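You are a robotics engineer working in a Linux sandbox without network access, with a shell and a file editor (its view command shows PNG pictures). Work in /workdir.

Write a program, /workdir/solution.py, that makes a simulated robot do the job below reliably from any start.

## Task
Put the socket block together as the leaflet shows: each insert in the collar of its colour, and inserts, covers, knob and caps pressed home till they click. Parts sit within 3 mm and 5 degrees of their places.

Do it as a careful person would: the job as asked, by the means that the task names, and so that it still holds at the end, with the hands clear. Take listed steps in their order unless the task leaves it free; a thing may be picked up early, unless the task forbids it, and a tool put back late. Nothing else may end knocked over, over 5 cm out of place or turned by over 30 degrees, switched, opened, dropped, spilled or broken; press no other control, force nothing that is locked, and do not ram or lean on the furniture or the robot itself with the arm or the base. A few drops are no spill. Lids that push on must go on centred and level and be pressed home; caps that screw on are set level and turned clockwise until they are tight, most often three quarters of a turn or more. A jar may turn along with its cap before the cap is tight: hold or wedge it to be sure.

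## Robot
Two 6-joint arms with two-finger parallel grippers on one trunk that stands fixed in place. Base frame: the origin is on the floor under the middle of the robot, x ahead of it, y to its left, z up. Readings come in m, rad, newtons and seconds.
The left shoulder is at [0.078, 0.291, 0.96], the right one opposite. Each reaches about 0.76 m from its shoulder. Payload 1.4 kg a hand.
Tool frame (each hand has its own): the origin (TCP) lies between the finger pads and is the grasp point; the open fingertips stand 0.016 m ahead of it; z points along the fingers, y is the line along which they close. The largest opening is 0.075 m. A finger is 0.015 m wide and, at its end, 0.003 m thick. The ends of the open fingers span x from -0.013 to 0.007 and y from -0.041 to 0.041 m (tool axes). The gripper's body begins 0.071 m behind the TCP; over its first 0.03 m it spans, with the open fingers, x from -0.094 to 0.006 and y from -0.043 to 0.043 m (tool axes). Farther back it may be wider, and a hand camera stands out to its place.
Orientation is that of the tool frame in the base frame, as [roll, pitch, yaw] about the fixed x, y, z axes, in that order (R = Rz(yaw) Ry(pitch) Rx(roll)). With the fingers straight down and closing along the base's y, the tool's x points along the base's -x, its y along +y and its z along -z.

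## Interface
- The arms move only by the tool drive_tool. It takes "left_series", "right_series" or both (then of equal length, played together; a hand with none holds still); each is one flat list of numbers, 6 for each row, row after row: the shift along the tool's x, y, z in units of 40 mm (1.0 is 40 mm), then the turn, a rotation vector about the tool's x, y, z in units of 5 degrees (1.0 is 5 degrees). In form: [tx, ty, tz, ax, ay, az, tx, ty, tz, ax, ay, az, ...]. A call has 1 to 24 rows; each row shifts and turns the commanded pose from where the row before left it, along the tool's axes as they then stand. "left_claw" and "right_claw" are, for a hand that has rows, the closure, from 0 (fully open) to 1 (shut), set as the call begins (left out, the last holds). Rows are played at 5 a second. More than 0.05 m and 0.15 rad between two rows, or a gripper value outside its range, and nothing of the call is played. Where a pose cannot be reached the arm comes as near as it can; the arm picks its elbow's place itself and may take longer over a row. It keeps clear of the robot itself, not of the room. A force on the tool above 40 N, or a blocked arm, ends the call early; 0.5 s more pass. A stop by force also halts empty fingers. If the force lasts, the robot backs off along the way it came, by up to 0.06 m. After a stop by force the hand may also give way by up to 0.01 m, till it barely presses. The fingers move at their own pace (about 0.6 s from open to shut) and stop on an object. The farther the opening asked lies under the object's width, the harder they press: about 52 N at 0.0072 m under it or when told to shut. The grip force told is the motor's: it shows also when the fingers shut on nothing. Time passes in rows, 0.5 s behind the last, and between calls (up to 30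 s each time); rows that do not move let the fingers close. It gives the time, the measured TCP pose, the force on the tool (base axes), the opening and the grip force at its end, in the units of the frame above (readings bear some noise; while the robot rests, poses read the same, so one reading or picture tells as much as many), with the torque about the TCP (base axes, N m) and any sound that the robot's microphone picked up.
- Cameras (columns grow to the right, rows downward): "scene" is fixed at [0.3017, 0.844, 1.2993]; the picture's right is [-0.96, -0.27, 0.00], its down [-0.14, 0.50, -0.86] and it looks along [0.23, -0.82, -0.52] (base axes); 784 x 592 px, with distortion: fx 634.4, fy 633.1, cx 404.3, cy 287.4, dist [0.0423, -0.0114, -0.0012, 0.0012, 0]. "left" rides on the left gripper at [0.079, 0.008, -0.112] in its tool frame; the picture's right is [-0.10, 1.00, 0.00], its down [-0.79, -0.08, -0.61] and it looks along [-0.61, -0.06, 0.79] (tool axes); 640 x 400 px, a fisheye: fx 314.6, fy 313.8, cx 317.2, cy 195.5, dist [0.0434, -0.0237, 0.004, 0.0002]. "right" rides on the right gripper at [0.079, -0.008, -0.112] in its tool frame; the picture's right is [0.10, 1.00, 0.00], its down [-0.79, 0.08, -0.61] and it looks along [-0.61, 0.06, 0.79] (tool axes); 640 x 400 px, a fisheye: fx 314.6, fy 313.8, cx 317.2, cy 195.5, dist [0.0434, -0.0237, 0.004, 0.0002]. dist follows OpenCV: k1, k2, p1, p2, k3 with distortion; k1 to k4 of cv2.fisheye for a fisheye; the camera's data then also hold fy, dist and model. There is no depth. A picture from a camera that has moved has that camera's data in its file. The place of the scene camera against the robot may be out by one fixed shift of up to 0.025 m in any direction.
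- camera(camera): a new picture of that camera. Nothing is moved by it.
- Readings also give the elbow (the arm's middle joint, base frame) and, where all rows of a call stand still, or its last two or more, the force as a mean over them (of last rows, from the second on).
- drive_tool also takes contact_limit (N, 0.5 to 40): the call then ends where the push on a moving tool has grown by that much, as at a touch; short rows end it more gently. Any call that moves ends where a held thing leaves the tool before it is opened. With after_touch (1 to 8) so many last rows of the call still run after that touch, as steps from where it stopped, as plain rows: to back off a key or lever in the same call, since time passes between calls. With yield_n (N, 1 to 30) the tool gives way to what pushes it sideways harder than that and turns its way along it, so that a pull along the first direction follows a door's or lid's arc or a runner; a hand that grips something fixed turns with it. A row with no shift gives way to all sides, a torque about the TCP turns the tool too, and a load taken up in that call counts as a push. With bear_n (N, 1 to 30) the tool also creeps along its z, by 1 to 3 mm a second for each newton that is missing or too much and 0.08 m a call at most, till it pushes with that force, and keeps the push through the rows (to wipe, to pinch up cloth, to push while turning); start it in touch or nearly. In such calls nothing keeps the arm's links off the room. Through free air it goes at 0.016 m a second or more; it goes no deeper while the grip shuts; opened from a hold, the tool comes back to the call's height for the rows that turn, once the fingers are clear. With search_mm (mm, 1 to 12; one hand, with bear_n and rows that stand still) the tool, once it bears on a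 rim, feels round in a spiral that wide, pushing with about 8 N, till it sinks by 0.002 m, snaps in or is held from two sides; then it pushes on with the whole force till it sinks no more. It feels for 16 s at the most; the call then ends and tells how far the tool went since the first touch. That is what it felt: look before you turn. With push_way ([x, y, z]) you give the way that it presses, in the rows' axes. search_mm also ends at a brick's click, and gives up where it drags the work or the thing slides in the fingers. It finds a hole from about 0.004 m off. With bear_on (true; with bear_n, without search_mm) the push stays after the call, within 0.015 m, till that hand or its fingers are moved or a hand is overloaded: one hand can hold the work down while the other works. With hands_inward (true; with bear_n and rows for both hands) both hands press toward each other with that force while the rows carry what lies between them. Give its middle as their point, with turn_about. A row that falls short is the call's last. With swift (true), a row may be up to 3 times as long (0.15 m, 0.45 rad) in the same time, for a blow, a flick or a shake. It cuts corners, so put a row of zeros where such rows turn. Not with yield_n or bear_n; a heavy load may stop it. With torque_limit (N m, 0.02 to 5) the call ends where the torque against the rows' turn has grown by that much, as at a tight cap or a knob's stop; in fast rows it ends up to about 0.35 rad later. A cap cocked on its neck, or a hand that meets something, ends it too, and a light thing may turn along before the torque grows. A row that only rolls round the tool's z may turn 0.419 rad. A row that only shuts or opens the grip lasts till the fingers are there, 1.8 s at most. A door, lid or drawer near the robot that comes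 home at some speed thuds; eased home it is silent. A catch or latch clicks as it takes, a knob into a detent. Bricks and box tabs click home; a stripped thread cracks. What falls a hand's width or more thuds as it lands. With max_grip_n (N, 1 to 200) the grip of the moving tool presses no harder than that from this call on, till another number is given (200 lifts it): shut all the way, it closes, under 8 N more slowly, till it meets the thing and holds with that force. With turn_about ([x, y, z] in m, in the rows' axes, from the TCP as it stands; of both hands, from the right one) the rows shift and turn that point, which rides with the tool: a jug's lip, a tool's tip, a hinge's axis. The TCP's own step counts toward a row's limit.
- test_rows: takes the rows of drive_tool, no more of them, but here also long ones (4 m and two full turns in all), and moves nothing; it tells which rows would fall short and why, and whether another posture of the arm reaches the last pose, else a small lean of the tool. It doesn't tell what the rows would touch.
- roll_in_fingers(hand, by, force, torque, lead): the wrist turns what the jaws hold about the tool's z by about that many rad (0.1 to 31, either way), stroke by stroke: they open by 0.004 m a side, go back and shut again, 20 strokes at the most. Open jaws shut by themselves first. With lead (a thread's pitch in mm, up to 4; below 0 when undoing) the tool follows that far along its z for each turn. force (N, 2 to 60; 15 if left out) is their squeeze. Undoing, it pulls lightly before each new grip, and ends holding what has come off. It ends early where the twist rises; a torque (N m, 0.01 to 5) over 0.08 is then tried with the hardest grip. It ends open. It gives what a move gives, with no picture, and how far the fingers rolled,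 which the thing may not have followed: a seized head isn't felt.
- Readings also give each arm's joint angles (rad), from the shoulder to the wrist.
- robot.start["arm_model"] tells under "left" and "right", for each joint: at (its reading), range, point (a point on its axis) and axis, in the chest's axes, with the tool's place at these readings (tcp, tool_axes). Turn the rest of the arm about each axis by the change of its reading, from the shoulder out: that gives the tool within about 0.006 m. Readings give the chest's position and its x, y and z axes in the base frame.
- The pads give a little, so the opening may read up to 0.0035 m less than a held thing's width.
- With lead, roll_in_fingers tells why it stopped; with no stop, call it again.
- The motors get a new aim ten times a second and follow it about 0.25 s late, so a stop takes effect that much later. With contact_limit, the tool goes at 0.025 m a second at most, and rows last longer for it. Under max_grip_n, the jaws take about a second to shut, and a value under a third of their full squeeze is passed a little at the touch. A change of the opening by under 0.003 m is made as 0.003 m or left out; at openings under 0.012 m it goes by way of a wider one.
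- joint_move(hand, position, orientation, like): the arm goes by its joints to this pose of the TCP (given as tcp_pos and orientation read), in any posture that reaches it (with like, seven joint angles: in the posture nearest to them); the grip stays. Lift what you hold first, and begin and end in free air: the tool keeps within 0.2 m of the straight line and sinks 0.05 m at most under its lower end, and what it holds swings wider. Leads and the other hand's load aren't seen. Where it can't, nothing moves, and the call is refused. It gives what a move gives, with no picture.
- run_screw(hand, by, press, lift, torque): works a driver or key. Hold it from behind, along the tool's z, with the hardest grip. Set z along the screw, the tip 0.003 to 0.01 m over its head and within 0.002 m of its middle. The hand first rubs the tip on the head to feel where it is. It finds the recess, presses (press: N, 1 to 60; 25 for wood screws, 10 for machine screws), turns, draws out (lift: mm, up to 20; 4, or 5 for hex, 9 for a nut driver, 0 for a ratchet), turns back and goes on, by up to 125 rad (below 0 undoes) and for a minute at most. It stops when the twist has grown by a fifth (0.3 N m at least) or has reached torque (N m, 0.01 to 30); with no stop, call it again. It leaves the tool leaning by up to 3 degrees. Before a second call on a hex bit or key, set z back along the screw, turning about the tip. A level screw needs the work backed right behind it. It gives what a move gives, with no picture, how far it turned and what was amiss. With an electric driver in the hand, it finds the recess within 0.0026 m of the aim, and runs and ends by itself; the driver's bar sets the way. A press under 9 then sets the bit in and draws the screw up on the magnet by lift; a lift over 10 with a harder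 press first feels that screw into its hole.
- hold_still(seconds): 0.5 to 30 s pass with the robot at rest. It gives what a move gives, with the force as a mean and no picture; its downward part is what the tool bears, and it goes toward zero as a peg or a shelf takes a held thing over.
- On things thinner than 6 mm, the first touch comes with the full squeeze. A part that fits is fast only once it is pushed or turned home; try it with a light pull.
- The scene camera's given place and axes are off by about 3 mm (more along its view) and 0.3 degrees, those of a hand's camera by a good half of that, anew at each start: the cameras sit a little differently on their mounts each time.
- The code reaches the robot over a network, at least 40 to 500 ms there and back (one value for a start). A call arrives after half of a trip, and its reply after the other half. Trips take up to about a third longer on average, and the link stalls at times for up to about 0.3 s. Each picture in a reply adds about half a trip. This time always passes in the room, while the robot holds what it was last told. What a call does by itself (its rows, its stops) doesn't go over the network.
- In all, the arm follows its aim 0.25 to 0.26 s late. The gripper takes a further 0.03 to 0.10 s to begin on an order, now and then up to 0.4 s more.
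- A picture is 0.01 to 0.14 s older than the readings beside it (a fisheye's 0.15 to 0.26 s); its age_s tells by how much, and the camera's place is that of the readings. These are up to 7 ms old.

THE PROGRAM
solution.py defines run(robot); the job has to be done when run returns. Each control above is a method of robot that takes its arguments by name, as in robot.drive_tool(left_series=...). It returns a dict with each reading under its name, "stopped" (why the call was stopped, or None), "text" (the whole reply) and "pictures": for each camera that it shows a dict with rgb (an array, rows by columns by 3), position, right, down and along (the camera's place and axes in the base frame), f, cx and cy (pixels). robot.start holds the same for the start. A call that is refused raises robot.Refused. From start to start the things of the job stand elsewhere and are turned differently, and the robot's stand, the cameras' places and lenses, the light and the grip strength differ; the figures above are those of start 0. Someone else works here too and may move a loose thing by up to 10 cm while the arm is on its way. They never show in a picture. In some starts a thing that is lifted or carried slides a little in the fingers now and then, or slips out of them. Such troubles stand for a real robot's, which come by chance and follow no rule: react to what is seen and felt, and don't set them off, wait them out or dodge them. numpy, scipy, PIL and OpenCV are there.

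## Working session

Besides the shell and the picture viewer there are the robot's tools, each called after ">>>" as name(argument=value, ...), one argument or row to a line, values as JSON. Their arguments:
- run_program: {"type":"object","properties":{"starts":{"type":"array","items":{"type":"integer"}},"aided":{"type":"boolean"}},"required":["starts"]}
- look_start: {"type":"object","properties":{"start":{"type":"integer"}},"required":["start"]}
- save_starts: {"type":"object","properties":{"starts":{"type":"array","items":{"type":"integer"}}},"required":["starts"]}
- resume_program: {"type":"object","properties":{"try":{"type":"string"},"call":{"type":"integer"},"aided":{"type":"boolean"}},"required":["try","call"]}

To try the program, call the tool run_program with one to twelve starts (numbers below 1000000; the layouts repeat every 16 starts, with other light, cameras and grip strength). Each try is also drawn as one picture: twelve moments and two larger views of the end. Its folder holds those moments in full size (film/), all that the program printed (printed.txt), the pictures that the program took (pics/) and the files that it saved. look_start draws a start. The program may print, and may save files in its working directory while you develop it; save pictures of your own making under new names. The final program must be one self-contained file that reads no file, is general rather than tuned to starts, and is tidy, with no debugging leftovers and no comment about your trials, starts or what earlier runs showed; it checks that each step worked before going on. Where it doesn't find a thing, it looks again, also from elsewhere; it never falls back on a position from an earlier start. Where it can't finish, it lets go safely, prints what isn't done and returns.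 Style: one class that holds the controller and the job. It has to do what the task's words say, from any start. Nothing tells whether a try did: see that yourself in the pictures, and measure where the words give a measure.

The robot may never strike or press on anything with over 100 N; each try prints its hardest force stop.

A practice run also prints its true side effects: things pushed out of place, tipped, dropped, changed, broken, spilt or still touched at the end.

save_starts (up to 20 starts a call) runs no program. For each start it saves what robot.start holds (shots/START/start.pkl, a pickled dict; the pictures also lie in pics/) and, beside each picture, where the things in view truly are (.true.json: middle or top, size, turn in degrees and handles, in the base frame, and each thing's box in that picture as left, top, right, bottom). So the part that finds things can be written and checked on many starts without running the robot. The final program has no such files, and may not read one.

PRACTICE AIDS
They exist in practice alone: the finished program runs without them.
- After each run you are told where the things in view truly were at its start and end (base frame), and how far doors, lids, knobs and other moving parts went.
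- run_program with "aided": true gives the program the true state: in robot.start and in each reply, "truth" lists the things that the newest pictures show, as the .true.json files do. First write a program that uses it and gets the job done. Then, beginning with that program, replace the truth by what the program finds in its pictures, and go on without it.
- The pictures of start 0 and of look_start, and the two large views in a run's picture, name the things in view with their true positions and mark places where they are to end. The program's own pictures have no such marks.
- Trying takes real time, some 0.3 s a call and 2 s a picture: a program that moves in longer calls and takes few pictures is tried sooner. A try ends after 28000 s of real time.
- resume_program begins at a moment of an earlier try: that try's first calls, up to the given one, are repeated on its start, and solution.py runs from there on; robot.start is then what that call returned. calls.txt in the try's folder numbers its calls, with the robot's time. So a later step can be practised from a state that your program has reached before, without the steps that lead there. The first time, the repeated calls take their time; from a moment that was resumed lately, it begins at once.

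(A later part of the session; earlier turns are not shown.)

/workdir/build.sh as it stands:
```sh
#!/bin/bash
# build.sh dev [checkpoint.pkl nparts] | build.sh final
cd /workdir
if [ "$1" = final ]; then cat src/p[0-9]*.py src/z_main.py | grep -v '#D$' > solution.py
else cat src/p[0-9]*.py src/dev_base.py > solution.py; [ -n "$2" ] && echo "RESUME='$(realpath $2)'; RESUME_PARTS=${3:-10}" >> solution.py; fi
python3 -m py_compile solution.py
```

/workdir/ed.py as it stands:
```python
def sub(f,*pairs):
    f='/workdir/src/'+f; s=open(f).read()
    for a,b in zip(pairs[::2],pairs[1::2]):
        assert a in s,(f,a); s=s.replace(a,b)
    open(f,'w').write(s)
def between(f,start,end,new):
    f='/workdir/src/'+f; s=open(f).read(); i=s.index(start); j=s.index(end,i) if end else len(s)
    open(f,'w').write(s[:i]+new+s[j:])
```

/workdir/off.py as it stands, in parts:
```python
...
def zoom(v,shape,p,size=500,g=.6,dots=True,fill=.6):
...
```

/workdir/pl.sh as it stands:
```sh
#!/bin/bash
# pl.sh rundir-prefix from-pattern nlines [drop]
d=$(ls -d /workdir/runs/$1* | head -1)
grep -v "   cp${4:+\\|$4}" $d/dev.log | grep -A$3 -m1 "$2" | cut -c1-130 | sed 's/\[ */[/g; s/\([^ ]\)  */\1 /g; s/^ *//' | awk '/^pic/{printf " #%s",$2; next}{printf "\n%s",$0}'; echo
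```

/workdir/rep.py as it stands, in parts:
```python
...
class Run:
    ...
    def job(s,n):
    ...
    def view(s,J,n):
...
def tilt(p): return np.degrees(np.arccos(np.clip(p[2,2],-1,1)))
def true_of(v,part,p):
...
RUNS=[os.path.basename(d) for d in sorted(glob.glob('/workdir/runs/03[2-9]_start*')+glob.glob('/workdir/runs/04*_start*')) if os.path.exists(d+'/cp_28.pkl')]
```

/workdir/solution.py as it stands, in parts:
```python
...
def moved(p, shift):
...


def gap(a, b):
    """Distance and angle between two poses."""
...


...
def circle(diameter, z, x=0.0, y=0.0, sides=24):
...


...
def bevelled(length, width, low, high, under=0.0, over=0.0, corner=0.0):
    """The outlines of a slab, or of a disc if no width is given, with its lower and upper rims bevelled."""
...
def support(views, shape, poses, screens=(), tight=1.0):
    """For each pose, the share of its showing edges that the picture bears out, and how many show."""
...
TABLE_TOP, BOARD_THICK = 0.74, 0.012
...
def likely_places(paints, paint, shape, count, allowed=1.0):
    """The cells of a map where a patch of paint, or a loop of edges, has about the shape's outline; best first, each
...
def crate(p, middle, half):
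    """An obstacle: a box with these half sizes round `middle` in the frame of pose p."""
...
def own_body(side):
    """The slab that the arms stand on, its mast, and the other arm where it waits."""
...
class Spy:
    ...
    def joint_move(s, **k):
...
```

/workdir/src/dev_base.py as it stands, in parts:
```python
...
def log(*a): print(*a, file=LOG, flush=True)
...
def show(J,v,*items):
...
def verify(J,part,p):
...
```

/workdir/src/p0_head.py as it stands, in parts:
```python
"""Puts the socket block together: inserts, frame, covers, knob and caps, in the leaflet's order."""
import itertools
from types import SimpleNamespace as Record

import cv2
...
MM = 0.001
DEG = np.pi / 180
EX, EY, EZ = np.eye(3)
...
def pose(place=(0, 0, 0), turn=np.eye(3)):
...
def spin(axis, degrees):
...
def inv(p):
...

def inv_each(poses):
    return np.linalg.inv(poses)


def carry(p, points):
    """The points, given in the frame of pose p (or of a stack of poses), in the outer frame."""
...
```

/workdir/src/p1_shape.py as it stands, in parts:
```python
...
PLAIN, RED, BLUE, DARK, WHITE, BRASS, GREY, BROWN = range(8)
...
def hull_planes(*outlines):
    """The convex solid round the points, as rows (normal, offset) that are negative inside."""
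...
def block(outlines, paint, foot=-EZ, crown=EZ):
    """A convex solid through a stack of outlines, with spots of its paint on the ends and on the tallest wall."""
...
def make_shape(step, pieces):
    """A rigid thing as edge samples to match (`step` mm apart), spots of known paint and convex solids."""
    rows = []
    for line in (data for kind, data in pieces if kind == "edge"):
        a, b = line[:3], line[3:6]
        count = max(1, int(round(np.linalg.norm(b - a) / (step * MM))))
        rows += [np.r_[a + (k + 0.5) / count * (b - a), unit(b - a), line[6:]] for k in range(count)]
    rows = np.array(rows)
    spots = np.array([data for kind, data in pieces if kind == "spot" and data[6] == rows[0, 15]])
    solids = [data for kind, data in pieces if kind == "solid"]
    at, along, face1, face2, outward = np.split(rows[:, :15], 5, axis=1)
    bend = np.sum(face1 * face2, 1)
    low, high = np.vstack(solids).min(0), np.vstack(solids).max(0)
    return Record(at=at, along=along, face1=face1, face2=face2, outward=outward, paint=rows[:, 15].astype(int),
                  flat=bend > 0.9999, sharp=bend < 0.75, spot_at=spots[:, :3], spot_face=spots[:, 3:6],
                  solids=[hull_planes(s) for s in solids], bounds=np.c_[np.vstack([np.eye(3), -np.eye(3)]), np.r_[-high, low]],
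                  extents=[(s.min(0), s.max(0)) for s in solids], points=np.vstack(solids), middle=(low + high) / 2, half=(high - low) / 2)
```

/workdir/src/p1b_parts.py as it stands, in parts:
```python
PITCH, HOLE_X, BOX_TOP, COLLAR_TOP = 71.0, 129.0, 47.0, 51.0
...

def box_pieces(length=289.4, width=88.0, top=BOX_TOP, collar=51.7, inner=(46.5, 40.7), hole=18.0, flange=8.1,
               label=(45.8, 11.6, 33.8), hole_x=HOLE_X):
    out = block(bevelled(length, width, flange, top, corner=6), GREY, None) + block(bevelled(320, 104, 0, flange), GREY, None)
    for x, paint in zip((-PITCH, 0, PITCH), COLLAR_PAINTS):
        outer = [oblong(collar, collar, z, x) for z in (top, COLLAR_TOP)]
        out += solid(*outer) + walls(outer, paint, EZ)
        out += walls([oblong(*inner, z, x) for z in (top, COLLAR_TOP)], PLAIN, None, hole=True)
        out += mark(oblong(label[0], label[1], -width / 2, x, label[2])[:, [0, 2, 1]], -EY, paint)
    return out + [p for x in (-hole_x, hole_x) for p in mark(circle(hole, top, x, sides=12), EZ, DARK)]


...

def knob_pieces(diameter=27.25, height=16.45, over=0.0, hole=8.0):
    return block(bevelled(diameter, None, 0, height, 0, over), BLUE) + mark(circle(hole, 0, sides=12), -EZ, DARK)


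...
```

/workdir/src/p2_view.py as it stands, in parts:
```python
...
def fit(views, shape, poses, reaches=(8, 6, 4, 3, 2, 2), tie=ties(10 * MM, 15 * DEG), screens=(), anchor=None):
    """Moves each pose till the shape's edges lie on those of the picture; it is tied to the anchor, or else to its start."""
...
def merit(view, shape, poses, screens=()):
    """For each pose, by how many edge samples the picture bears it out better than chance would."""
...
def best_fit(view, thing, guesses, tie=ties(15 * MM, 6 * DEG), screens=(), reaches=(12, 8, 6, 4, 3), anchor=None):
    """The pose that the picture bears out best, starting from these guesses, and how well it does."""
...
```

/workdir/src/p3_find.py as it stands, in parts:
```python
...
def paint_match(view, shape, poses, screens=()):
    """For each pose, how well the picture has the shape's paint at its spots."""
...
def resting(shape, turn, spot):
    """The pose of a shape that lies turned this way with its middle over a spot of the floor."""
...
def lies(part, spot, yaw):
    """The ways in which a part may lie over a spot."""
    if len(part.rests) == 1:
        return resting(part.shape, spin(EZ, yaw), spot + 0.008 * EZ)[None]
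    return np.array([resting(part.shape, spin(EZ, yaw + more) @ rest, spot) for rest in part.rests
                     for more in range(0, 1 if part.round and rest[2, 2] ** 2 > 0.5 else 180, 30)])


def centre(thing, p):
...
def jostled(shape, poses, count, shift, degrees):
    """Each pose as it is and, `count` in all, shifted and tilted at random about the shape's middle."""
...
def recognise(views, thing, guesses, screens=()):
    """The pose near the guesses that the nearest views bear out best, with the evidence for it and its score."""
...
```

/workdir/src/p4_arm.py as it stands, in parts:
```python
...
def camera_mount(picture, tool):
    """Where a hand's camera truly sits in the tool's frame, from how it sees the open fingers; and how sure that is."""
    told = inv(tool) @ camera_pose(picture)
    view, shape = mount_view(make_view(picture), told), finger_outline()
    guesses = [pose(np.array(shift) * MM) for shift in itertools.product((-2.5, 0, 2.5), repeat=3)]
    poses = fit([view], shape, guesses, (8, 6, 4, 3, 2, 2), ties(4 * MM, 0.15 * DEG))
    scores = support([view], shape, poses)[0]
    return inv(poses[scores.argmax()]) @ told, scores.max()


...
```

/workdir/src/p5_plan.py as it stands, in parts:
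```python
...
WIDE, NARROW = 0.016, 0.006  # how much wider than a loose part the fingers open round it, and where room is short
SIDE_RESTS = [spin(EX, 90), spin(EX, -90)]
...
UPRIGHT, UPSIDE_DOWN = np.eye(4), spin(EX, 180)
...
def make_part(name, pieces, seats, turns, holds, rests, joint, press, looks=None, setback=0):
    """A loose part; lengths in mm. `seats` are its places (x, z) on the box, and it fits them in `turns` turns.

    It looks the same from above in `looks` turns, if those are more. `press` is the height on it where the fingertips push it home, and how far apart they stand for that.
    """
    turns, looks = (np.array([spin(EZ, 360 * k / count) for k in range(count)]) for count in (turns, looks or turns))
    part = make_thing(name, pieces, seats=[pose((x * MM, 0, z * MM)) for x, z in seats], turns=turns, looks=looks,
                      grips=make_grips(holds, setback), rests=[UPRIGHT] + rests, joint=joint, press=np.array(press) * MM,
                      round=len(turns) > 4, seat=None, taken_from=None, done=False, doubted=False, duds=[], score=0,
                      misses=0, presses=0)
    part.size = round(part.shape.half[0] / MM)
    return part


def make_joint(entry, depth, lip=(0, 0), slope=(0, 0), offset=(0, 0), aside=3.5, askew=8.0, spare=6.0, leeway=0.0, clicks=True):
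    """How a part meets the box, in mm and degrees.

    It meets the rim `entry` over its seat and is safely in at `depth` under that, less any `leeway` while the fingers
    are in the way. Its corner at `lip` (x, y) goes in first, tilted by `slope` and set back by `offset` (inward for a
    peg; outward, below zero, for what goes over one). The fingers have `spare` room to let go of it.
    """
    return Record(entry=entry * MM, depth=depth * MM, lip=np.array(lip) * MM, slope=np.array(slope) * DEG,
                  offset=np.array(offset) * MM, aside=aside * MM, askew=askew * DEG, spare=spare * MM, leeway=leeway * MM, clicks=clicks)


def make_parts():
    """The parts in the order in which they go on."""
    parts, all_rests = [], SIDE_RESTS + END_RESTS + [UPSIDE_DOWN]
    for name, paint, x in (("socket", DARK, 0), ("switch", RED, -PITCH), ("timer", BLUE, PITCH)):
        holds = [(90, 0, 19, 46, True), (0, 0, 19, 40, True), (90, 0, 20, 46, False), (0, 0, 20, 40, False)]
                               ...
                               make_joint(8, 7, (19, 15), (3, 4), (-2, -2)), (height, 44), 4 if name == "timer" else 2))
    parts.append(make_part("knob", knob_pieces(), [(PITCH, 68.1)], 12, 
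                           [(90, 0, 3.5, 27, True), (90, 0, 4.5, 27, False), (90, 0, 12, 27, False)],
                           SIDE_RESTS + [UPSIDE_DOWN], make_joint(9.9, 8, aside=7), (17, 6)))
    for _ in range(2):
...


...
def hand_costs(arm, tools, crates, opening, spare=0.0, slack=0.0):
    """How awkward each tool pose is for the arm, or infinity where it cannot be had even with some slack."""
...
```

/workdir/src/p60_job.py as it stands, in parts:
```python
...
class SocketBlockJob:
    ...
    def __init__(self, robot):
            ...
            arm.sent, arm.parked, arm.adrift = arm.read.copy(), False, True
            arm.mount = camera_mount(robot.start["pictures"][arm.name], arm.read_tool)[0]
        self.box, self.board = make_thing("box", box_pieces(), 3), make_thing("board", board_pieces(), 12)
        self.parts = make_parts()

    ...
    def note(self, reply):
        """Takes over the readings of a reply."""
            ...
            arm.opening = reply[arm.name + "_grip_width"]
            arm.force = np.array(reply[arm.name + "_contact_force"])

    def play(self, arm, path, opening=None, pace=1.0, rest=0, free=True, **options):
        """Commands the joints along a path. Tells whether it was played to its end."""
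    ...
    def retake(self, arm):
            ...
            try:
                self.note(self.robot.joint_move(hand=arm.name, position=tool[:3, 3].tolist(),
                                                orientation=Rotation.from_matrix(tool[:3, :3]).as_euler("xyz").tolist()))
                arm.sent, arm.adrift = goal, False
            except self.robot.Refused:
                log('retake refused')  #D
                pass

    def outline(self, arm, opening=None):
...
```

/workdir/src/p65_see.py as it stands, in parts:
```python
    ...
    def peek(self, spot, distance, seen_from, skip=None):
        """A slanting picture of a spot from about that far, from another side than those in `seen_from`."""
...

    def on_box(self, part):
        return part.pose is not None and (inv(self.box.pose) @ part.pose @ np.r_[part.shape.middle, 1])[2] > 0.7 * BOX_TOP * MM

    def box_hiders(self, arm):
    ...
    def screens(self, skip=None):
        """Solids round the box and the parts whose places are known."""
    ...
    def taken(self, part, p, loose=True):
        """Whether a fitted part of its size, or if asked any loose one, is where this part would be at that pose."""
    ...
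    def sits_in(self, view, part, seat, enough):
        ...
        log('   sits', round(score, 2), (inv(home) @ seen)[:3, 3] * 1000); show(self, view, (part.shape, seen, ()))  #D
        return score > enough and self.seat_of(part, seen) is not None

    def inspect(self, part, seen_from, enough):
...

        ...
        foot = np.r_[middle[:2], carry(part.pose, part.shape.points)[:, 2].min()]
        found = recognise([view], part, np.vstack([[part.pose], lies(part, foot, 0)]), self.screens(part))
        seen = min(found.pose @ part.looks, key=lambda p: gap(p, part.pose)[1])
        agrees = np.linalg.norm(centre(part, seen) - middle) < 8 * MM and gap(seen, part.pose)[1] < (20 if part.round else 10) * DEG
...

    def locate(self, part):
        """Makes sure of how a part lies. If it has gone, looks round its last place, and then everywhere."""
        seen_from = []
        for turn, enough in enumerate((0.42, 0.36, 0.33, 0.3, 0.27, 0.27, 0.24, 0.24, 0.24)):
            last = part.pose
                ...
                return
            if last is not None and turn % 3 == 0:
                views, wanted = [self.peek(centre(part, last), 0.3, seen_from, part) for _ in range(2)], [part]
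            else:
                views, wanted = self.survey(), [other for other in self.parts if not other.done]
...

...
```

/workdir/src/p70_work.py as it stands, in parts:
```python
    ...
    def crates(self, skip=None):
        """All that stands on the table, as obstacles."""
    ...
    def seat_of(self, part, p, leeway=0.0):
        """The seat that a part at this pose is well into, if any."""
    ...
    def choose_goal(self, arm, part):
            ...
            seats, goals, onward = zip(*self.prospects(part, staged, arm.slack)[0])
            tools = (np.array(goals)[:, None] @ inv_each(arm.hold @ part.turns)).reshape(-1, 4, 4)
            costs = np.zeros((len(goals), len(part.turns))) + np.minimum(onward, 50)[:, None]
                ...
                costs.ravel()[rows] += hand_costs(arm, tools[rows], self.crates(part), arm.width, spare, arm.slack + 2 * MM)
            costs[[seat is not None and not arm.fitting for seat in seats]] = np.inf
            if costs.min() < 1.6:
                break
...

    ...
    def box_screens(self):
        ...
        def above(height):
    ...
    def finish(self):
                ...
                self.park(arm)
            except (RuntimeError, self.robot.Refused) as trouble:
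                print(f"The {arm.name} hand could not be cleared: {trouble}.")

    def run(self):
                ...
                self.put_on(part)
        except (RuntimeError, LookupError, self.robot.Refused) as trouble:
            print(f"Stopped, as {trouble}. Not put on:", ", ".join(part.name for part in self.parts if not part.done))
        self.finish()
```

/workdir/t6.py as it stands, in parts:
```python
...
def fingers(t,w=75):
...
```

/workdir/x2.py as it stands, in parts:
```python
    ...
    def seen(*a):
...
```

```bash
cd /workdir && ls runs/040_start68 | grep -v cp_ ; ls runs/040_start68/film; ./pl.sh 040_start61 "INJECT drop" 175 'land\|XX' | cut -c1-110 | grep -v '^see box\|^seat off' | head -120
```

```text
calls.txt
dev.log
film
film.png
pics
printed.txt
shots.pkl
solution.py
00_0s.png
01_35s.png
02_90s.png
03_135s.png
04_172s.png
05_240s.png
06_318s.png
07_499s.png
08_617s.png
09_858s.png
10_1006s.png
11_1170s.png

INJECT drop [4.2 -19.5 38.2]
TROUBLE it slipped out of the fingers 183
wide [206.0 205.1 204.2] 0.58 [2.1 -2.4 0.1] [-0.4 0.3 -0.2] #185
sits 0.38 [0.0 -0.0 -1.4] #185 #185
inspect 0.02 [2.0 2.8 4.4] tilt 0 True
truth [-6.1 32.7 -7.0] tilt 0 0 yaw 1
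found [('frame', 0.0)]
found [('frame', 0.6)]
sits 0.55 [-0.0 0.3 -1.5] #194
press right 16 0.2
wide [190.0 190.0 189.3] 0.61 [-1.4 -1.1 0.4] [0.0 0.1 -0.2] #196
sits 0.36 [0.0 0.0 2.9] #196
TROUBLE it does not sit in its place 196
sits 0.33 [0.0 -0.0 -0.0] #198 #198
inspect 0.09 [14.8 -11.5 -6.7] tilt 6 False
truth [18.7 3.2 -19.8] tilt 6 0 yaw 6
found [('frame', 0.0)]
found [('frame', 0.61)]
sits 0.55 [-0.0 0.2 -2.1] #206
press right 16 0.2
sits 0.32 [-0.2 0.1 4.1] #208
TROUBLE it does not sit in its place 208
sits 0.33 [0.0 -0.0 -0.0] #210 #210
inspect 0.13 [-2.9 -3.5 -3.6] tilt 1 True
truth [0.4 11.2 -16.9] tilt 1 0 yaw 1
found [('frame', 0.25)] #217
inspect -0.05 [-1.5 7.0 -4.9] tilt 3 False
truth [-275.5 377.0 -68.4] tilt 3 0 yaw 2
found [('frame', 0.0), ('socket cover', 0.81), ('switch cover', 0.56), ('timer cover', 0.44), ('knob', 0.57), 
found [('frame', 0.36)]
wide [130.4 130.4 101.3] 0.61 [1.7 -5.6 -0.7] [-0.2 0.2 -0.4] #245
sits 0.41 [-0.0 0.0 -2.0] #245 #245
inspect 0.42 [3.5 -5.8 0.6] tilt 1 True
truth [6.3 66.2 1.0] tilt 1 0 yaw 1
plan frame 0.23 0.24 0.53 0.016 0
arm left width 0.018000000000000002 lean 35 fitting True
see part 0.56 [0.3 0.6 0.8] 1.1
see part 0.57 [0.6 0.5 0.6] 1.1 #247
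truth [6.8 66.7 1.6] tilt 1 0 yaw 1
see part 0.54 [0.1 0.3 -0.6] 1.6
see part 0.54 [0.2 0.2 -0.7] 1.7 #249
truth [7.1 67.0 1.0] tilt 1 0 yaw -1
closed 12.4 18.000000000000004
TROUBLE the fingers missed it 253 #255
inspect 0.23 [4.0 -1.2 -4.8] tilt 3 True
truth [11.1 63.8 -3.9] tilt 3 0 yaw 1
plan frame 0.3 0.31 0.6 0.006 0.004
arm left width 0.018000000000000002 lean 35 fitting True
see part 0.57 [-3.2 4.7 5.6] 1.3
see part 0.57 [-3.2 4.7 5.6] 1.3 #257
truth [7.9 68.4 1.8] tilt 1 0 yaw 1
see part 0.53 [-0.4 -1.1 -1.1] 1.7
see part 0.53 [-0.3 -1.1 -1.2] 1.9 #259
truth [7.7 67.3 0.5] tilt 1 0 yaw -1
closed 12.4 18.000000000000004
TROUBLE the fingers missed it 264 #266
inspect 0.25 [-1.4 2.0 -10.2] tilt 1 False
truth [7.2 65.3 2.4] tilt 1 0 yaw 0
found [('frame', 0.0)]
found [('frame', 0.53)]
sits 0.56 [0.0 0.2 5.4] #273
inspect 0.49 [-1.4 2.7 1.8] tilt 1 True
truth [4.1 0.4 3.4] tilt 1 0 yaw 0
plan frame 0.4 0.4 0.69 0.006 0.002
arm left width 0.018000000000000002 lean 40 fitting True
see part 0.8 [3.0 -4.4 -1.3] 1.3 #276
truth [7.1 -4.0 2.1] tilt 1 0 yaw 0
see part 0.77 [-0.7 -0.9 0.1] 0.1 #278
truth [6.4 -4.9 2.3] tilt 1 0 yaw 0
closed 0.0 18.000000000000004
TROUBLE the fingers missed it 288
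sits 0.53 [-0.0 0.1 4.1] #291
inspect 0.54 [-1.5 6.1 1.0] tilt 1 True
truth [4.9 1.2 3.2] tilt 1 0 yaw 0
plan frame 0.26 0.26 0.56 0.006 0.004
arm right width 0.018000000000000002 lean 40 fitting True
see part 0.76 [-1.0 -0.4 0.2] 1.2 #293
truth [3.9 0.8 3.5] tilt 1 0 yaw 0
see part 0.71 [0.3 0.1 -1.0] 0.1 #295
truth [4.1 1.0 2.5] tilt 1 0 yaw 0
TROUBLE the fingers do not get round it 297
sits 0.59 [0.0 0.2 5.3] #299
inspect 0.59 [1.2 -2.1 1.2] tilt 1 True
truth [5.3 -1.1 3.7] tilt 1 0 yaw 0
plan frame 0.47 0.47 0.82 0.006 0.002
arm left width 0.018000000000000002 lean 45 fitting True
see part 0.81 [2.2 -3.5 -1.6] 1.2 #302
truth [7.5 -4.7 2.1] tilt 1 0 yaw 0
see part 0.71 [0.1 -0.4 -0.2] 0.4 #304
truth [7.6 -5.1 1.9] tilt 1 0 yaw 0
closed 16.8 18.000000000000004
see held 0.65 [-0.1 -0.1 0.6] [0.2 0.1 -0.8] #312
truth [3.7 -2.2 2.3] tilt 2 3 yaw -1
goal seat 0.33 [532.4 -25.5 800.8]
see held 0.66 [-0.2 -0.0 0.3] [-0.2 -0.1 -0.1] #314
truth [4.9 -3.1 3.9] tilt 1 3 yaw 0
see held 0.67 [-0.6 -0.1 0.0] [-0.1 -1.2 0.0] #316
truth [3.8 -5.7 2.3] tilt 2 1 yaw 0
at [0.8 5.4 1.4] [0.9 -0.5 0.5]
at [-0.2 5.8 1.4] [0.9 -0.4 0.5]
at [1.9 7.5 0.6] [1.3 -0.6 0.2]
see held 0.81 [-0.4 -0.0 2.2] [-0.3 1.5 0.7] #321
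truth [5.7 -3.8 0.6] tilt 1 0 yaw 1
see held 0.73 [-0.7 0.1 1.0] [0.3 -0.1 0.2] #324
truth [7.0 -5.3 1.3] tilt 0 2 yaw 0
```

```bash
cd /workdir && for s in 63 65; do awk '/^PART timer cover/,/^PART knob/' runs/040_start$s/dev.log | grep 'INJECT\|TROUBLE\|inspect\|found\|sits\|pic\|plan\|truth' | sed 's/\[ */[/g; s/\([^ ]\)  */\1 /g; s/^ *//' | awk '/^pic/{printf " #%s",$2; next}/^truth/{if(p)printf " %s",$0; p=0; next}{p=/^inspect/; printf "\n%s",substr($0,1,70)}' | head -32; echo; done
```

```text
 #335
inspect 0.72 [1.9 -3.8 -3.1] tilt 1 True truth [0.6 1.3 -3.1] tilt 1 0 yaw 90
plan timer cover 0.12 0.39 0.93 0.016 0 #337 #339 #343
INJECT drop [-10.0 -16.4 39.3]
TROUBLE it slipped out of the fingers 348 #350
sits 0.38 [0.1 -0.0 0.7] #350 #350
inspect 0.07 [-7.2 1.4 3.2] tilt 0 True truth [-9.7 22.6 -2.6] tilt 0 17 yaw -12
found [('timer cover', 0.36)] #358
inspect 0.17 [3.7 18.0 -18.2] tilt 160 False truth [175.2 282.8 -69.6] tilt 160 17 yaw 87
found [('timer cover', 0.0), ('knob', 0.58), ('cap', 0.61), ('cap', 0.
found [('timer cover', 0.24)] #386
inspect -0.01 [14.5 -6.1 11.5] tilt 86 False truth [44.9 177.2 7.2] tilt 86 17 yaw 23
found [('timer cover', 0.0), ('knob', 0.58), ('cap', 0.58), ('cap', 0.
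found [('timer cover', 0.26)] #413
inspect 0.2 [6.8 -5.6 -20.4] tilt 169 False truth [-10.2 -26.2 -58.5] tilt 169 17 yaw -9
found [('timer cover', 0.33)] #420
inspect -0.18 [3.1 -14.3 14.7] tilt 78 False truth [142.5 299.0 -53.3] tilt 78 17 yaw -14
found [('timer cover', 0.0), ('knob', 0.62), ('cap', 0.58), ('cap', 0.
found [('timer cover', 0.34)] #447
inspect 0.24 [11.9 7.2 -3.7] tilt 75 False truth [-10.6 -16.4 -40.0] tilt 75 17 yaw -4
found [('timer cover', 0.0), ('knob', 0.61), ('cap', 0.6), ('cap', 0.3
found [('timer cover', 0.27)] #476
sits 0.32 [-0.0 0.0 1.9] #476 #476
inspect 0.44 [-0.3 -6.2 2.0] tilt 17 True truth [1.4 -2.0 1.1] tilt 17 17 yaw 87
plan timer cover 0.67 1.56 2.28 0.016 0 #479 #481 #487 #489 #489 #491 #491 #499 #499 #502 #502 #510 #510
TROUBLE it would not go in 511 #513 #521
inspect 0.71 [0.3 1.4 -3.3] tilt 0 True truth [-1.8 8.4 -1.7] tilt 0 0 yaw 90
plan timer cover 0.1 0.23 0.75 0.016 0 #524 #526 #530 #532 #532 #534 #534 #540 #540 #545
sits 0.76 [0.1 -0.1 1.2] #545
 #295
inspect 0.51 [2.0 3.0 -3.7] tilt 10 True truth [3.8 1.5 -2.9] tilt 10 10 yaw 1
plan timer cover 0.09 0.29 1.31 0.016 0 #297 #299 #305
INJECT drop [-18.2 19.0 33.7]
TROUBLE it slipped out of the fingers 310 #312
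sits 0.21 [-0.1 -0.0 0.8] #312 #312
inspect 0.02 [3.4 -4.0 -2.1] tilt 173 False truth [19.8 2.5 -6.6] tilt 173 17 yaw 10
found [('timer cover', 0.3)] #321
inspect 0.11 [-8.6 10.1 -8.2] tilt 109 False truth [-262.2 235.2 -51.7] tilt 109 17 yaw -3
found [('timer cover', 0.0), ('knob', 0.52), ('cap', 0.47), ('cap', 0.
found [('timer cover', 0.0)] #348
inspect 0.09 [-2.6 3.8 6.0] tilt 117 False truth [-256.2 228.8 -37.4] tilt 117 17 yaw 55
found [('timer cover', 0.0), ('knob', 0.56), ('cap', 0.56), ('cap', 0.
found [('timer cover', 0.0)] #377
inspect 0.13 [-16.0 -17.2 2.9] tilt 76 False truth [-269.5 207.9 -40.6] tilt 76 17 yaw -2
found [('timer cover', 0.44)] #383
inspect -0.0 [-0.6 15.9 5.9] tilt 84 False truth [-40.7 93.0 -29.3] tilt 84 17 yaw -1
found [('timer cover', 0.0), ('knob', 0.57), ('cap', 0.44), ('cap', 0.
found [('timer cover', 0.29)] #410
sits 0.13 [-0.0 0.0 4.1] #410 #410
inspect 0.61 [5.0 3.9 2.7] tilt 17 True truth [4.9 1.4 2.2] tilt 17 17 yaw -90
plan timer cover 0.52 0.75 1.79 0.016 0 #412 #414 #418 #420 #420 #422 #422 #430 #430 #433 #433 #441 #441
TROUBLE it would not go in 442 #444 #452
inspect 0.7 [-0.4 -0.1 -1.8] tilt 0 True truth [4.1 0.1 -2.6] tilt 0 0 yaw 1
plan timer cover 0.1 0.48 1.5 0.016 0 #454 #456 #461 #463 #463 #465 #465 #471 #471 #476
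sits 0.59 [0.0 -0.0 0.9] #476
```

View /workdir/runs/040_start68/film/11_1170s.png

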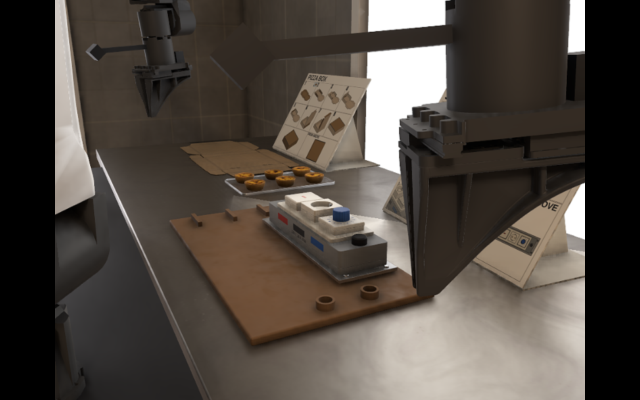

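```bash
cd /workdir && cat > t46.py <<'E'
from rep import *
k=int(sys.argv[1])
for name in [r for r in RUNS if r.startswith('040')][k::2]:
    R=Run(name); pn=None
    for i,l in enumerate(R.log):
        if l.startswith('PART'): pn=l[5:].rsplit(' ',1)[0]
        if not l.startswith('TROUBLE it slipped'): continue
        n0=int(l.split()[-1]); J=R.job(n0+1); part=next(p for p in J.parts if not p.done)
        if not J.on_box(part): continue
        ns=[n for n in sorted(R.S) if n>n0][:3]
        if not any(x.startswith('found') for x in R.log[i:i+16]): ns=ns[:1]
        V=[R.view(J,n) for n in ns]; J.box.pose=R.S[ns[0]].extra[-1]['box']
        t0=time.time(); f=Record(pose=part.pose); out=[]; t=true_of(V[0],part,part.pose) or true_of(V[-1],part,part.pose)
        if t is None: t=dict(centre=np.zeros(3),tilt=-1)
        for shift in (12,6,4):
            g=np.vstack([jostled(part.shape,f.pose[None],100+shift,shift*MM,15),jostled(part.shape,f.pose[None],300+shift,shift*MM,180)])
            f=recognise(V,part,g,J.screens(part))
            out.append((round(float(f.score),2),round(tilt(f.pose)),round(np.linalg.norm(centre(part,f.pose)-t['centre'])*1000)))
        print(name[-2:],pn,ns,'true tilt',t['tilt'],'off',np.round((t['centre']-centre(part,part.pose))*1000),out,round(time.time()-t0),flush=True)
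E
export OMP_NUM_THREADS=1 OPENBLAS_NUM_THREADS=1; python3 t46.py 0 > /tmp/a.txt 2>&1 & python3 t46.py 1 > /tmp/b.txt 2>&1; wait; cat /tmp/a.txt /tmp/b.txt
```

```text
60 socket insert [46] true tilt 0 off [ 3. -2. -1.] [(0.45, 0, 4), (0.46, 0, 4), (0.46, 0, 4)] 13
60 switch insert [98, 100, 103] true tilt 47 off [15. 12. -4.] [(0.53, 46, 1), (0.53, 46, 1), (0.53, 46, 1)] 25
60 timer insert [159] true tilt 0 off [-0. -1. -1.] [(0.71, 0, 4), (0.71, 0, 4), (0.71, 0, 4)] 12
60 knob [431, 433, 435] true tilt 0 off [  -6. -114.  -51.] [(0.01, 85, 124), (0.01, 85, 127), (0.03, 71, 136)] 6
60 cap [518] true tilt 0 off [ 0. -3. -4.] [(0.56, 0, 4), (0.56, 0, 4), (0.56, 0, 4)] 8
62 socket insert [63, 65, 67] true tilt 66 off [-22. -20.  -6.] [(0.24, 64, 2), (0.32, 66, 4), (0.32, 66, 4)] 24
64 socket cover [206, 208, 210] true tilt 8 off [-59.   4. -47.] [(0.16, 1, 86), (0.17, 3, 87), (0.17, 3, 87)] 20
64 cap [387] true tilt 0 off [ 0.  3. -4.] [(0.67, 1, 4), (0.66, 1, 4), (0.67, 1, 4)] 7
66 cap [445] true tilt 0 off [-1.  4. -4.] [(0.56, 1, 7), (0.57, 1, 7), (0.56, 1, 7)] 7
68 timer insert [126, 128, 130] true tilt 48 off [-13. -35.  -4.] [(0.16, 42, 7), (0.64, 47, 2), (0.64, 47, 2)] 32
70 socket insert [45, 48, 50] true tilt 46 off [21. -6. -4.] [(0.18, 47, 3), (0.19, 47, 4), (0.15, 49, 8)] 31
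61 frame [185, 188, 191] true tilt 0 off [  8. -30.  11.] [(0.65, 1, 5), (0.65, 1, 5), (0.65, 1, 5)] 64
61 cap [539] true tilt 0 off [-2.  2. -4.] [(0.55, 2, 7), (0.55, 2, 7), (0.53, 2, 7)] 7
63 socket insert [70, 72, 74] true tilt 0 off [ 7.  4. -1.] [(0.35, 1, 3), (0.35, 1, 3), (0.35, 1, 3)] 24
63 timer insert [166] true tilt 0 off [ 6. -3. -1.] [(0.76, 1, 4), (0.76, 1, 4), (0.76, 1, 4)] 12
63 switch cover [276, 278, 280] true tilt 180 off [-98. -26. -52.] [(0.2, 179, 125), (0.27, 4, 130), (0.22, 171, 130)] 20
63 timer cover [350, 353, 355] true tilt 17 off [  3. -21.   6.] [(0.54, 17, 4), (0.54, 17, 4), (0.54, 17, 4)] 29
63 knob [572, 574, 576] true tilt 90 off [ 1. 18. 23.] [(0.24, 29, 15), (0.73, 91, 13), (0.72, 93, 10)] 7
63 cap [738] true tilt 0 off [ 3. -7. -4.] [(0.57, 1, 3), (0.58, 1, 3), (0.58, 1, 3)] 9
65 switch insert [83, 85, 87] true tilt 13 off [11.  6. -1.] [(0.48, 12, 7), (0.48, 12, 7), (0.47, 12, 7)] 33
65 timer cover [312, 315, 318] true tilt 17 off [-16.  -7.   4.] [(0.53, 17, 4), (0.53, 17, 4), (0.53, 17, 4)] 31
65 cap [555, 557, 560] true tilt 71 off [ 40. -49. -51.] [(0.03, 84, 90), (0.11, 45, 94), (0.49, 178, 83)] 19
67 socket insert [62, 65, 67] true tilt 6 off [-6. -5. -3.] [(0.34, 5, 9), (0.32, 5, 10), (0.29, 5, 10)] 32
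67 knob [406, 408, 410] true tilt 90 off [  417. -2275.  -798.] [(0.06, 95, 2406), (0.05, 132, 2407), (0.05, 99, 2407)] 7
69 frame [174] true tilt 9 off [ 82. -17. -57.] [(0.08, 3, 118), (0.28, 3, 106), (0.29, 3, 106)] 35
69 timer cover [268] true tilt 0 off [ 2. -2. 11.] [(0.67, 2, 5), (0.67, 2, 5), (0.67, 2, 5)] 14
69 knob [344, 346, 348] true tilt 90 off [144.  57. -58.] [(0.03, 49, 184), (0.03, 48, 184), (0.03, 48, 183)] 8
71 knob [470, 472, 474] true tilt 180 off [110. -22. -64.] [(0.12, 73, 108), (0.05, 111, 128), (0.05, 84, 123)] 7
71 cap [596] true tilt 0 off [-1.  4. -4.] [(0.53, 1, 2), (0.53, 1, 2), (0.53, 1, 2)] 11
```

```bash
cd /workdir && cat > /tmp/e.py <<'E'
from ed import *
sub('p65_see.py',
'''        return score > enough and self.seat_of(part, seen) is not None
''','''        paint = paint_match(view, part.shape, seen[None], self.box_screens())[0]
        return score > enough and paint > (0.3 if part.joint.clicks else 0.62) and self.seat_of(part, seen) is not None
''',
'''        found = recognise([view], part, np.vstack([[part.pose], lies(part, foot, 0)]), self.screens(part))
''','''        guesses = lies(part, foot, np.arctan2(part.pose[1, 0], part.pose[0, 0]) / DEG)
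        found = recognise([view], part, np.vstack([[part.pose], guesses]), self.screens(part))
''',
'''    def locate(self, part):
        """Makes sure of how a part lies. If it has gone, looks round its last place, and then everywhere."""
        seen_from = []
''','''    def puzzle_out(self, part, near, seen_from, enough):
        """Looks from three sides for a part that lies anyhow on the box near this pose, such as cocked in a collar."""
        views = [self.peek(centre(part, near), 0.21, seen_from, part) for _ in range(3)]
        for shift in (12, 7, 4):
            guesses = [jostled(part.shape, near[None], count + shift, shift * MM, turn) for count, turn in ((100, 15), (300, 180))]
            found = recognise(views, part, np.vstack(guesses), self.screens(part))
            near = found.pose
        show(self, views[-1], (part.shape, near, ())); log('   puzzle', round(found.score, 2), 'height', self.over_box(part, near)); verify(self, part, near)  #D
        if found.score < enough or self.over_box(part, near) < 0 or self.taken(part, near, loose=False):
            return False
        part.pose, part.score, part.seat = near, found.score, self.seat_of(part, near)
        return True

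    def locate(self, part):
        """Makes sure of how a part lies. If it has gone, looks round its last place, and then everywhere."""
        seen_from, fallen = [], part.pose if self.on_box(part) else None
''',
'''                return
            if last is not None and turn % 3 == 0:
''','''                return
            if fallen is not None and turn % 2 == 0 and self.puzzle_out(part, fallen, seen_from, 0.26 if turn else 0.32):
                return
            if last is not None and turn % 3 == 0:
''',
'''    def on_box(self, part):
        return part.pose is not None and (inv(self.box.pose) @ part.pose @ np.r_[part.shape.middle, 1])[2] > 0.7 * BOX_TOP * MM
''','''    def over_box(self, part, p):
        """How much higher than the top of the box the middle of a part is at this pose."""
        return centre(part, inv(self.box.pose) @ p)[2] - BOX_TOP * MM

    def on_box(self, part):
        return part.pose is not None and self.over_box(part, part.pose) > -0.014
''')
sub('p3_find.py',
'''        return resting(part.shape, spin(EZ, yaw), spot + 0.008 * EZ)[None]
''','''        flat = resting(part.shape, spin(EZ, yaw), spot + 0.008 * EZ)
        return np.array([flat @ pose(windows * PITCH * MM * EX) for windows in (0, -1, 1)])
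''',
'''    """The ways in which a part may lie over a spot."""''',
'''    """The ways in which a part may lie over a spot. The frame only lies flat, but may be mistaken by a window."""''')
sub('p70_work.py',
'''        except (RuntimeError, LookupError, self.robot.Refused) as trouble:
            print(f"Stopped, as''','''        except Exception as trouble:
            import traceback; log(traceback.format_exc())  #D
            print(f"Stopped, as''',
'''            except (RuntimeError, self.robot.Refused) as trouble:
                print(f"The {arm''','''            except Exception as trouble:
                print(f"The {arm''')
E
PYTHONPATH=. python3 /tmp/e.py; ./build.sh dev
cat > t47.py <<'E'
from rep import *
R=Run('040_start65'); J=R.job(554); part=next(p for p in J.parts if not p.done); V=[R.view(J,n) for n in (555,557,560)]; J.box.pose=R.S[555].extra[-1]['box']; near=part.pose
for shift in (12,6,4):
    g=np.vstack([jostled(part.shape,near[None],100+shift,shift*MM,15),jostled(part.shape,near[None],300+shift,shift*MM,180)])
    f=recognise(V,part,g,J.screens(part)); near=f.pose; print(f.score,tilt(near),J.over_box(part,near),centre(part,inv(J.box.pose)@near)*1000)
cv2.imwrite('v/s.png',np.hstack([zoom(v,part.shape,near,400,fill=2) for v in V])[::-1,::-1])
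R=Run('040_start61')
for n in (245,255,266):
    J=R.job(n); part=J.parts[3]; v=R.view(J,n); p=R.S[n].extra[-1]['poses'][0]; middle=centre(part,p)
    foot=np.r_[middle[:2],carry(p,part.shape.points)[:,2].min()]
    f=recognise([v],part,np.vstack([[p],lies(part,foot,np.arctan2(p[1,0],p[0,0])/DEG)]),J.screens(part)); print(n,f.score,(centre(part,f.pose)-true_of(v,part,p)['centre'])*1000)
E
python3 t47.py
```

```text
0.0297795780028645 84.16840996611121 0.012450192952958239 [136.51  -3.7   59.45]
0.10996627089312674 44.81957082599805 -0.000614777211543939 [124.73  -5.26  46.39]
0.49461702429476057 178.0113827301204 -0.007676734336315383 [133.56  -1.88  39.32]
245 0.41699103433627366 [ 6.27 66.21  1.04]
255 0.7460865828113291 [ 6.32 -1.61  1.67]
266 0.7839241770658115 [ 6.45 -1.98  2.64]
```

```bash
cd /workdir && cat > /tmp/e.py <<'E'
from ed import *
sub('p0_head.py','''def inv_each(poses):
    return np.linalg.inv(poses)


''','','import itertools\n','import itertools\nfrom contextlib import suppress\n')
sub('p70_work.py','inv_each(','np.linalg.inv(')
sub('p60_job.py','''            try:
                self.note(self.robot.joint_move(''','''            with suppress(self.robot.Refused):
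                self.note(self.robot.joint_move(''','''            except self.robot.Refused:
                log('retake refused')  #D
                pass
''','',
'''            arm.force = np.array(reply[arm.name + "_contact_force"])
''','',
'arm.read_tool)[0]\n        self.box','arm.read_tool)\n        self.box')
sub('p4_arm.py','''from how it sees the open fingers; and how sure that is."""''','''from how it sees the open fingers."""''',
'''    scores = support([view], shape, poses)[0]
    return inv(poses[scores.argmax()]) @ told, scores.max()''','''    return inv(poses[support([view], shape, poses)[0].argmax()]) @ told''')
sub('p1b_parts.py','diameter=27.25, height=16.45, over=0.0, hole=8.0','diameter=27.25, height=16.45, hole=8.0','bevelled(diameter, None, 0, height, 0, over)','bevelled(diameter, None, 0, height)',
'''def box_pieces(length=289.4, width=88.0, top=BOX_TOP, collar=51.7, inner=(46.5, 40.7), hole=18.0, flange=8.1,
               label=(45.8, 11.6, 33.8), hole_x=HOLE_X):
''','''def box_pieces(length=289.4, width=88.0, collar=51.7, inner=(46.5, 40.7), hole=18.0, flange=8.1, label=(45.8, 11.6, 33.8)):
''','flange, top, corner=6','flange, BOX_TOP, corner=6','(top, COLLAR_TOP)','(BOX_TOP, COLLAR_TOP)','(-hole_x, hole_x)','(-HOLE_X, HOLE_X)','circle(hole, top, x','circle(hole, BOX_TOP, x')
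sub('p5_plan.py','''    It looks the same from above in `looks` turns, if those are more. `press` is the height on it where the fingertips push it home, and how far apart they stand for that.
''','''    It looks the same from above in `looks` turns, if those are more. `press` is the height on it where the fingertips
    push it home, and how far apart they stand for that.
''',"[(PITCH, 68.1)], 12, \n","[(PITCH, 68.1)], 12,\n",
'''    are in the way. Its corner at `lip` (x, y) goes in first, tilted by `slope` and set back by `offset` (inward for a
    peg; outward, below zero, for what goes over one). The fingers have `spare` room to let go of it.
''','''    are in the way, if it is no more than `aside` off centre and `askew` off level. Its corner at `lip` (x, y) goes in
    first, tilted by `slope` and set back by `offset` (inward for a peg; outward, below zero, for what goes over one).
    The fingers have `spare` room to let go of it.
''')
E
PYTHONPATH=. python3 /tmp/e.py; ./build.sh final; wc solution.py; awk 'length>128{print FILENAME":"NR": "length}' solution.py | wc -l; awk 'length>128' solution.py; python3 -m pyflakes solution.py 2>&1 | head; grep -n 'log(\|show(\|verify\|checkpoint\|tell(' solution.py
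```

```text
 1708 12221 94072 solution.py
15
                  extents=[(s.min(0), s.max(0)) for s in solids], points=np.vstack(solids), middle=(low + high) / 2, half=(high - low) / 2)
    out = block(bevelled(length, width, flange, BOX_TOP, corner=6), GREY, None) + block(bevelled(320, 104, 0, flange), GREY, None)
    best = fit([view], thing.shape, poses[merit(view, thing.rough, poses, screens).argmax()], (3, 2, 2, 2), tie, screens, anchor)
                  offset=np.array(offset) * MM, aside=aside * MM, askew=askew * DEG, spare=spare * MM, leeway=leeway * MM, clicks=clicks)
                               [(90, 0, 10.5, 23.5, True), (90, 0, 9.5, 23.5, False), (90, 0, 15, 23.5, False)], SIDE_RESTS + [UPSIDE_DOWN],
        crates = own_body(arm.side) + ([] if self.box.pose is None else [crate(self.box.pose, (0, 0, 0.05), (0.16, 0.055, 0.05))])
                places[part.name] = part, likely_places(paints, part.shape.paint[0] if by_paint else PLAIN, part.shape, 8, chance)
        agrees = np.linalg.norm(centre(part, seen) - middle) < 8 * MM and gap(seen, part.pose)[1] < (20 if part.round else 10) * DEG
            guesses = [jostled(part.shape, near[None], count + shift, shift * MM, turn) for count, turn in ((100, 15), (300, 180))]
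        seen, score = best_fit(view, part, [moved(held, k * across) for k in (0, -2, 2)], tight + ranged, screens, (6, 4, 4, 3), held)
            guesses = [moved(held, k * across + more * MM * sight[:3]) for k in range(-12, 13, 3) for more in (-6, 0, 6)[part.round::1 + part.round]]
        local = np.stack(np.meshgrid(np.arange(-0.24, 0.25, 0.01), np.arange(-0.13, 0.14, 0.01), [BOARD_THICK]), -1).reshape(-1, 3)
            for spare, which in ((part.joint.spare, [seat is not None for seat in seats]), (WIDE, [seat is None for seat in seats])):
            if np.isinf(hand_costs(arm, above(-part.joint.depth)[None], self.crates(part), arm.width, 0, arm.slack + 4 * MM)[0]):
            played = self.play(arm, [touch + share * (push - touch) for share in (0.3, 0.6, 0.85, 1, 1, 1, 0.6, 0.3, 0)], free=False)
python3.13: No module named pyflakes
456:    r, g, b = np.moveaxis(np.log(colours + 4), -1, 0)
457:    light, tint = np.log((colours.mean(-1) + 4) / view.level), np.abs(r - b - 0.1)
```

```bash
cd /workdir && cat > /tmp/e.py <<'E'
from ed import *
sub('p1_shape.py','''                  solids=[hull_planes(s) for s in solids], bounds=np.c_[np.vstack([np.eye(3), -np.eye(3)]), np.r_[-high, low]],
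                  extents=[(s.min(0), s.max(0)) for s in solids], points=np.vstack(solids), middle=(low + high) / 2, half=(high - low) / 2)''',
'''                  solids=[hull_planes(s) for s in solids], extents=[(s.min(0), s.max(0)) for s in solids],
                  bounds=np.c_[np.vstack([np.eye(3), -np.eye(3)]), np.r_[-high, low]],
                  points=np.vstack(solids), middle=(low + high) / 2, half=(high - low) / 2)''')
sub('p1b_parts.py','''    out = block(bevelled(length, width, flange, BOX_TOP, corner=6), GREY, None) + block(bevelled(320, 104, 0, flange), GREY, None)
''','''    out = block(bevelled(length, width, flange, BOX_TOP, corner=6), GREY, None)
    out += block(bevelled(320, 104, 0, flange), GREY, None)
''')
sub('p2_view.py','''    best = fit([view], thing.shape, poses[merit(view, thing.rough, poses, screens).argmax()], (3, 2, 2, 2), tie, screens, anchor)
''','''    best = poses[merit(view, thing.rough, poses, screens).argmax()]
    best = fit([view], thing.shape, best, (3, 2, 2, 2), tie, screens, anchor)
''')
sub('p5_plan.py','''spare=spare * MM, leeway=leeway * MM, clicks=clicks)''','''spare=spare * MM,
                  leeway=leeway * MM, clicks=clicks)''',
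'''(90, 0, 15, 23.5, False)], SIDE_RESTS + [UPSIDE_DOWN],
                               make_joint(10''','''(90, 0, 15, 23.5, False)],
                               SIDE_RESTS + [UPSIDE_DOWN], make_joint(10''')
sub('p60_job.py','''        crates = own_body(arm.side) + ([] if self.box.pose is None else [crate(self.box.pose, (0, 0, 0.05), (0.16, 0.055, 0.05))])
''','''        crates = own_body(arm.side)
        if self.box.pose is not None:
            crates.append(crate(self.box.pose, (0, 0, 0.05), (0.16, 0.055, 0.05)))
''')
sub('p65_see.py','''                places[part.name] = part, likely_places(paints, part.shape.paint[0] if by_paint else PLAIN, part.shape, 8, chance)
''','''                paint = part.shape.paint[0] if by_paint else PLAIN
                places[part.name] = part, likely_places(paints, paint, part.shape, 8, chance)
''',
'''        agrees = np.linalg.norm(centre(part, seen) - middle) < 8 * MM and gap(seen, part.pose)[1] < (20 if part.round else 10) * DEG
''','''        shift, turn = np.linalg.norm(centre(part, seen) - middle), gap(seen, part.pose)[1]
        agrees = shift < 8 * MM and turn < (20 if part.round else 10) * DEG
''',
'''            guesses = [jostled(part.shape, near[None], count + shift, shift * MM, turn) for count, turn in ((100, 15), (300, 180))]
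''','''            guesses = [jostled(part.shape, near[None], count + shift, shift * MM, turn)
                       for count, turn in ((100, 15), (300, 180))]
''',
'''        seen, score = best_fit(view, part, [moved(held, k * across) for k in (0, -2, 2)], tight + ranged, screens, (6, 4, 4, 3), held)
''','''        guesses = [moved(held, k * across) for k in (0, -2, 2)]
        seen, score = best_fit(view, part, guesses, tight + ranged, screens, (6, 4, 4, 3), held)
''',
'''            guesses = [moved(held, k * across + more * MM * sight[:3]) for k in range(-12, 13, 3) for more in (-6, 0, 6)[part.round::1 + part.round]]
''','''            guesses = [moved(held, k * across + more * MM * sight[:3])
                       for k in range(-12, 13, 3) for more in ((0,) if part.round else (-6, 0, 6))]
''')
sub('p70_work.py','''        local = np.stack(np.meshgrid(np.arange(-0.24, 0.25, 0.01), np.arange(-0.13, 0.14, 0.01), [BOARD_THICK]), -1).reshape(-1, 3)
''','''        grid = np.meshgrid(np.arange(-0.24, 0.25, 0.01), np.arange(-0.13, 0.14, 0.01), [BOARD_THICK])
        local = np.stack(grid, -1).reshape(-1, 3)
''',
'''            for spare, which in ((part.joint.spare, [seat is not None for seat in seats]), (WIDE, [seat is None for seat in seats])):
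''','''            seated = np.array([seat is not None for seat in seats])
            for spare, which in ((part.joint.spare, seated), (WIDE, ~seated)):
''',
'''            costs[[seat is not None and not arm.fitting for seat in seats]] = np.inf
''','''            costs[seated & (not arm.fitting)] = np.inf
''',
'''            if np.isinf(hand_costs(arm, above(-part.joint.depth)[None], self.crates(part), arm.width, 0, arm.slack + 4 * MM)[0]):
''','''            deepest = above(-part.joint.depth)[None]
            if np.isinf(hand_costs(arm, deepest, self.crates(part), arm.width, 0, arm.slack + 4 * MM)[0]):
''',
'''            played = self.play(arm, [touch + share * (push - touch) for share in (0.3, 0.6, 0.85, 1, 1, 1, 0.6, 0.3, 0)], free=False)
''','''            path = [touch + share * (push - touch) for share in (0.3, 0.6, 0.85, 1, 1, 1, 0.6, 0.3, 0)]
            played = self.play(arm, path, free=False)
''')
E
PYTHONPATH=. python3 /tmp/e.py; ./build.sh final; awk 'length>128' solution.py; cat > lint.py <<'E'
import ast,builtins,symtable,sys
src=open('/workdir/solution.py').read(); top=symtable.symtable(src,'s','exec'); G={s.get_name() for s in top.get_symbols() if s.is_assigned() or s.is_imported() or s.is_namespace()}
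used=set()
def walk(t):
    for s in t.get_symbols():
        if s.is_global() and s.is_referenced():
            used.add(s.get_name())
            if s.get_name() not in G and not hasattr(builtins,s.get_name()): print('undefined',s.get_name(),t.get_name())
    for c in t.get_children(): walk(c)
walk(top); print('unused globals',G-used)
T=ast.parse(src)
for f in ast.walk(T):
    if isinstance(f,ast.FunctionDef):
        st={n.id for n in ast.walk(f) if isinstance(n,ast.Name) and isinstance(n.ctx,ast.Store)}|{a.arg for a in f.args.args}; ld={n.id for n in ast.walk(f) if isinstance(n,ast.Name) and isinstance(n.ctx,ast.Load)}
        if st-ld-{'_','self'}: print('unused in',f.name,st-ld-{'_','self'})
attrs={n.attr for n in ast.walk(T) if isinstance(n,ast.Attribute) and isinstance(n.ctx,ast.Load)}
print('unused methods',[f.name for c in T.body if isinstance(c,ast.ClassDef) for f in c.body if isinstance(f,ast.FunctionDef) and f.name not in attrs])
print('unused fields',{k.arg for n in ast.walk(T) if isinstance(n,ast.Call) and getattr(n.func,'id','') in('Record','make_thing','make_view') for k in n.keywords if k.arg}-attrs)
E
python3 lint.py
```

```text
unused globals {'run'}
unused methods ['__init__']
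unused fields set()
```

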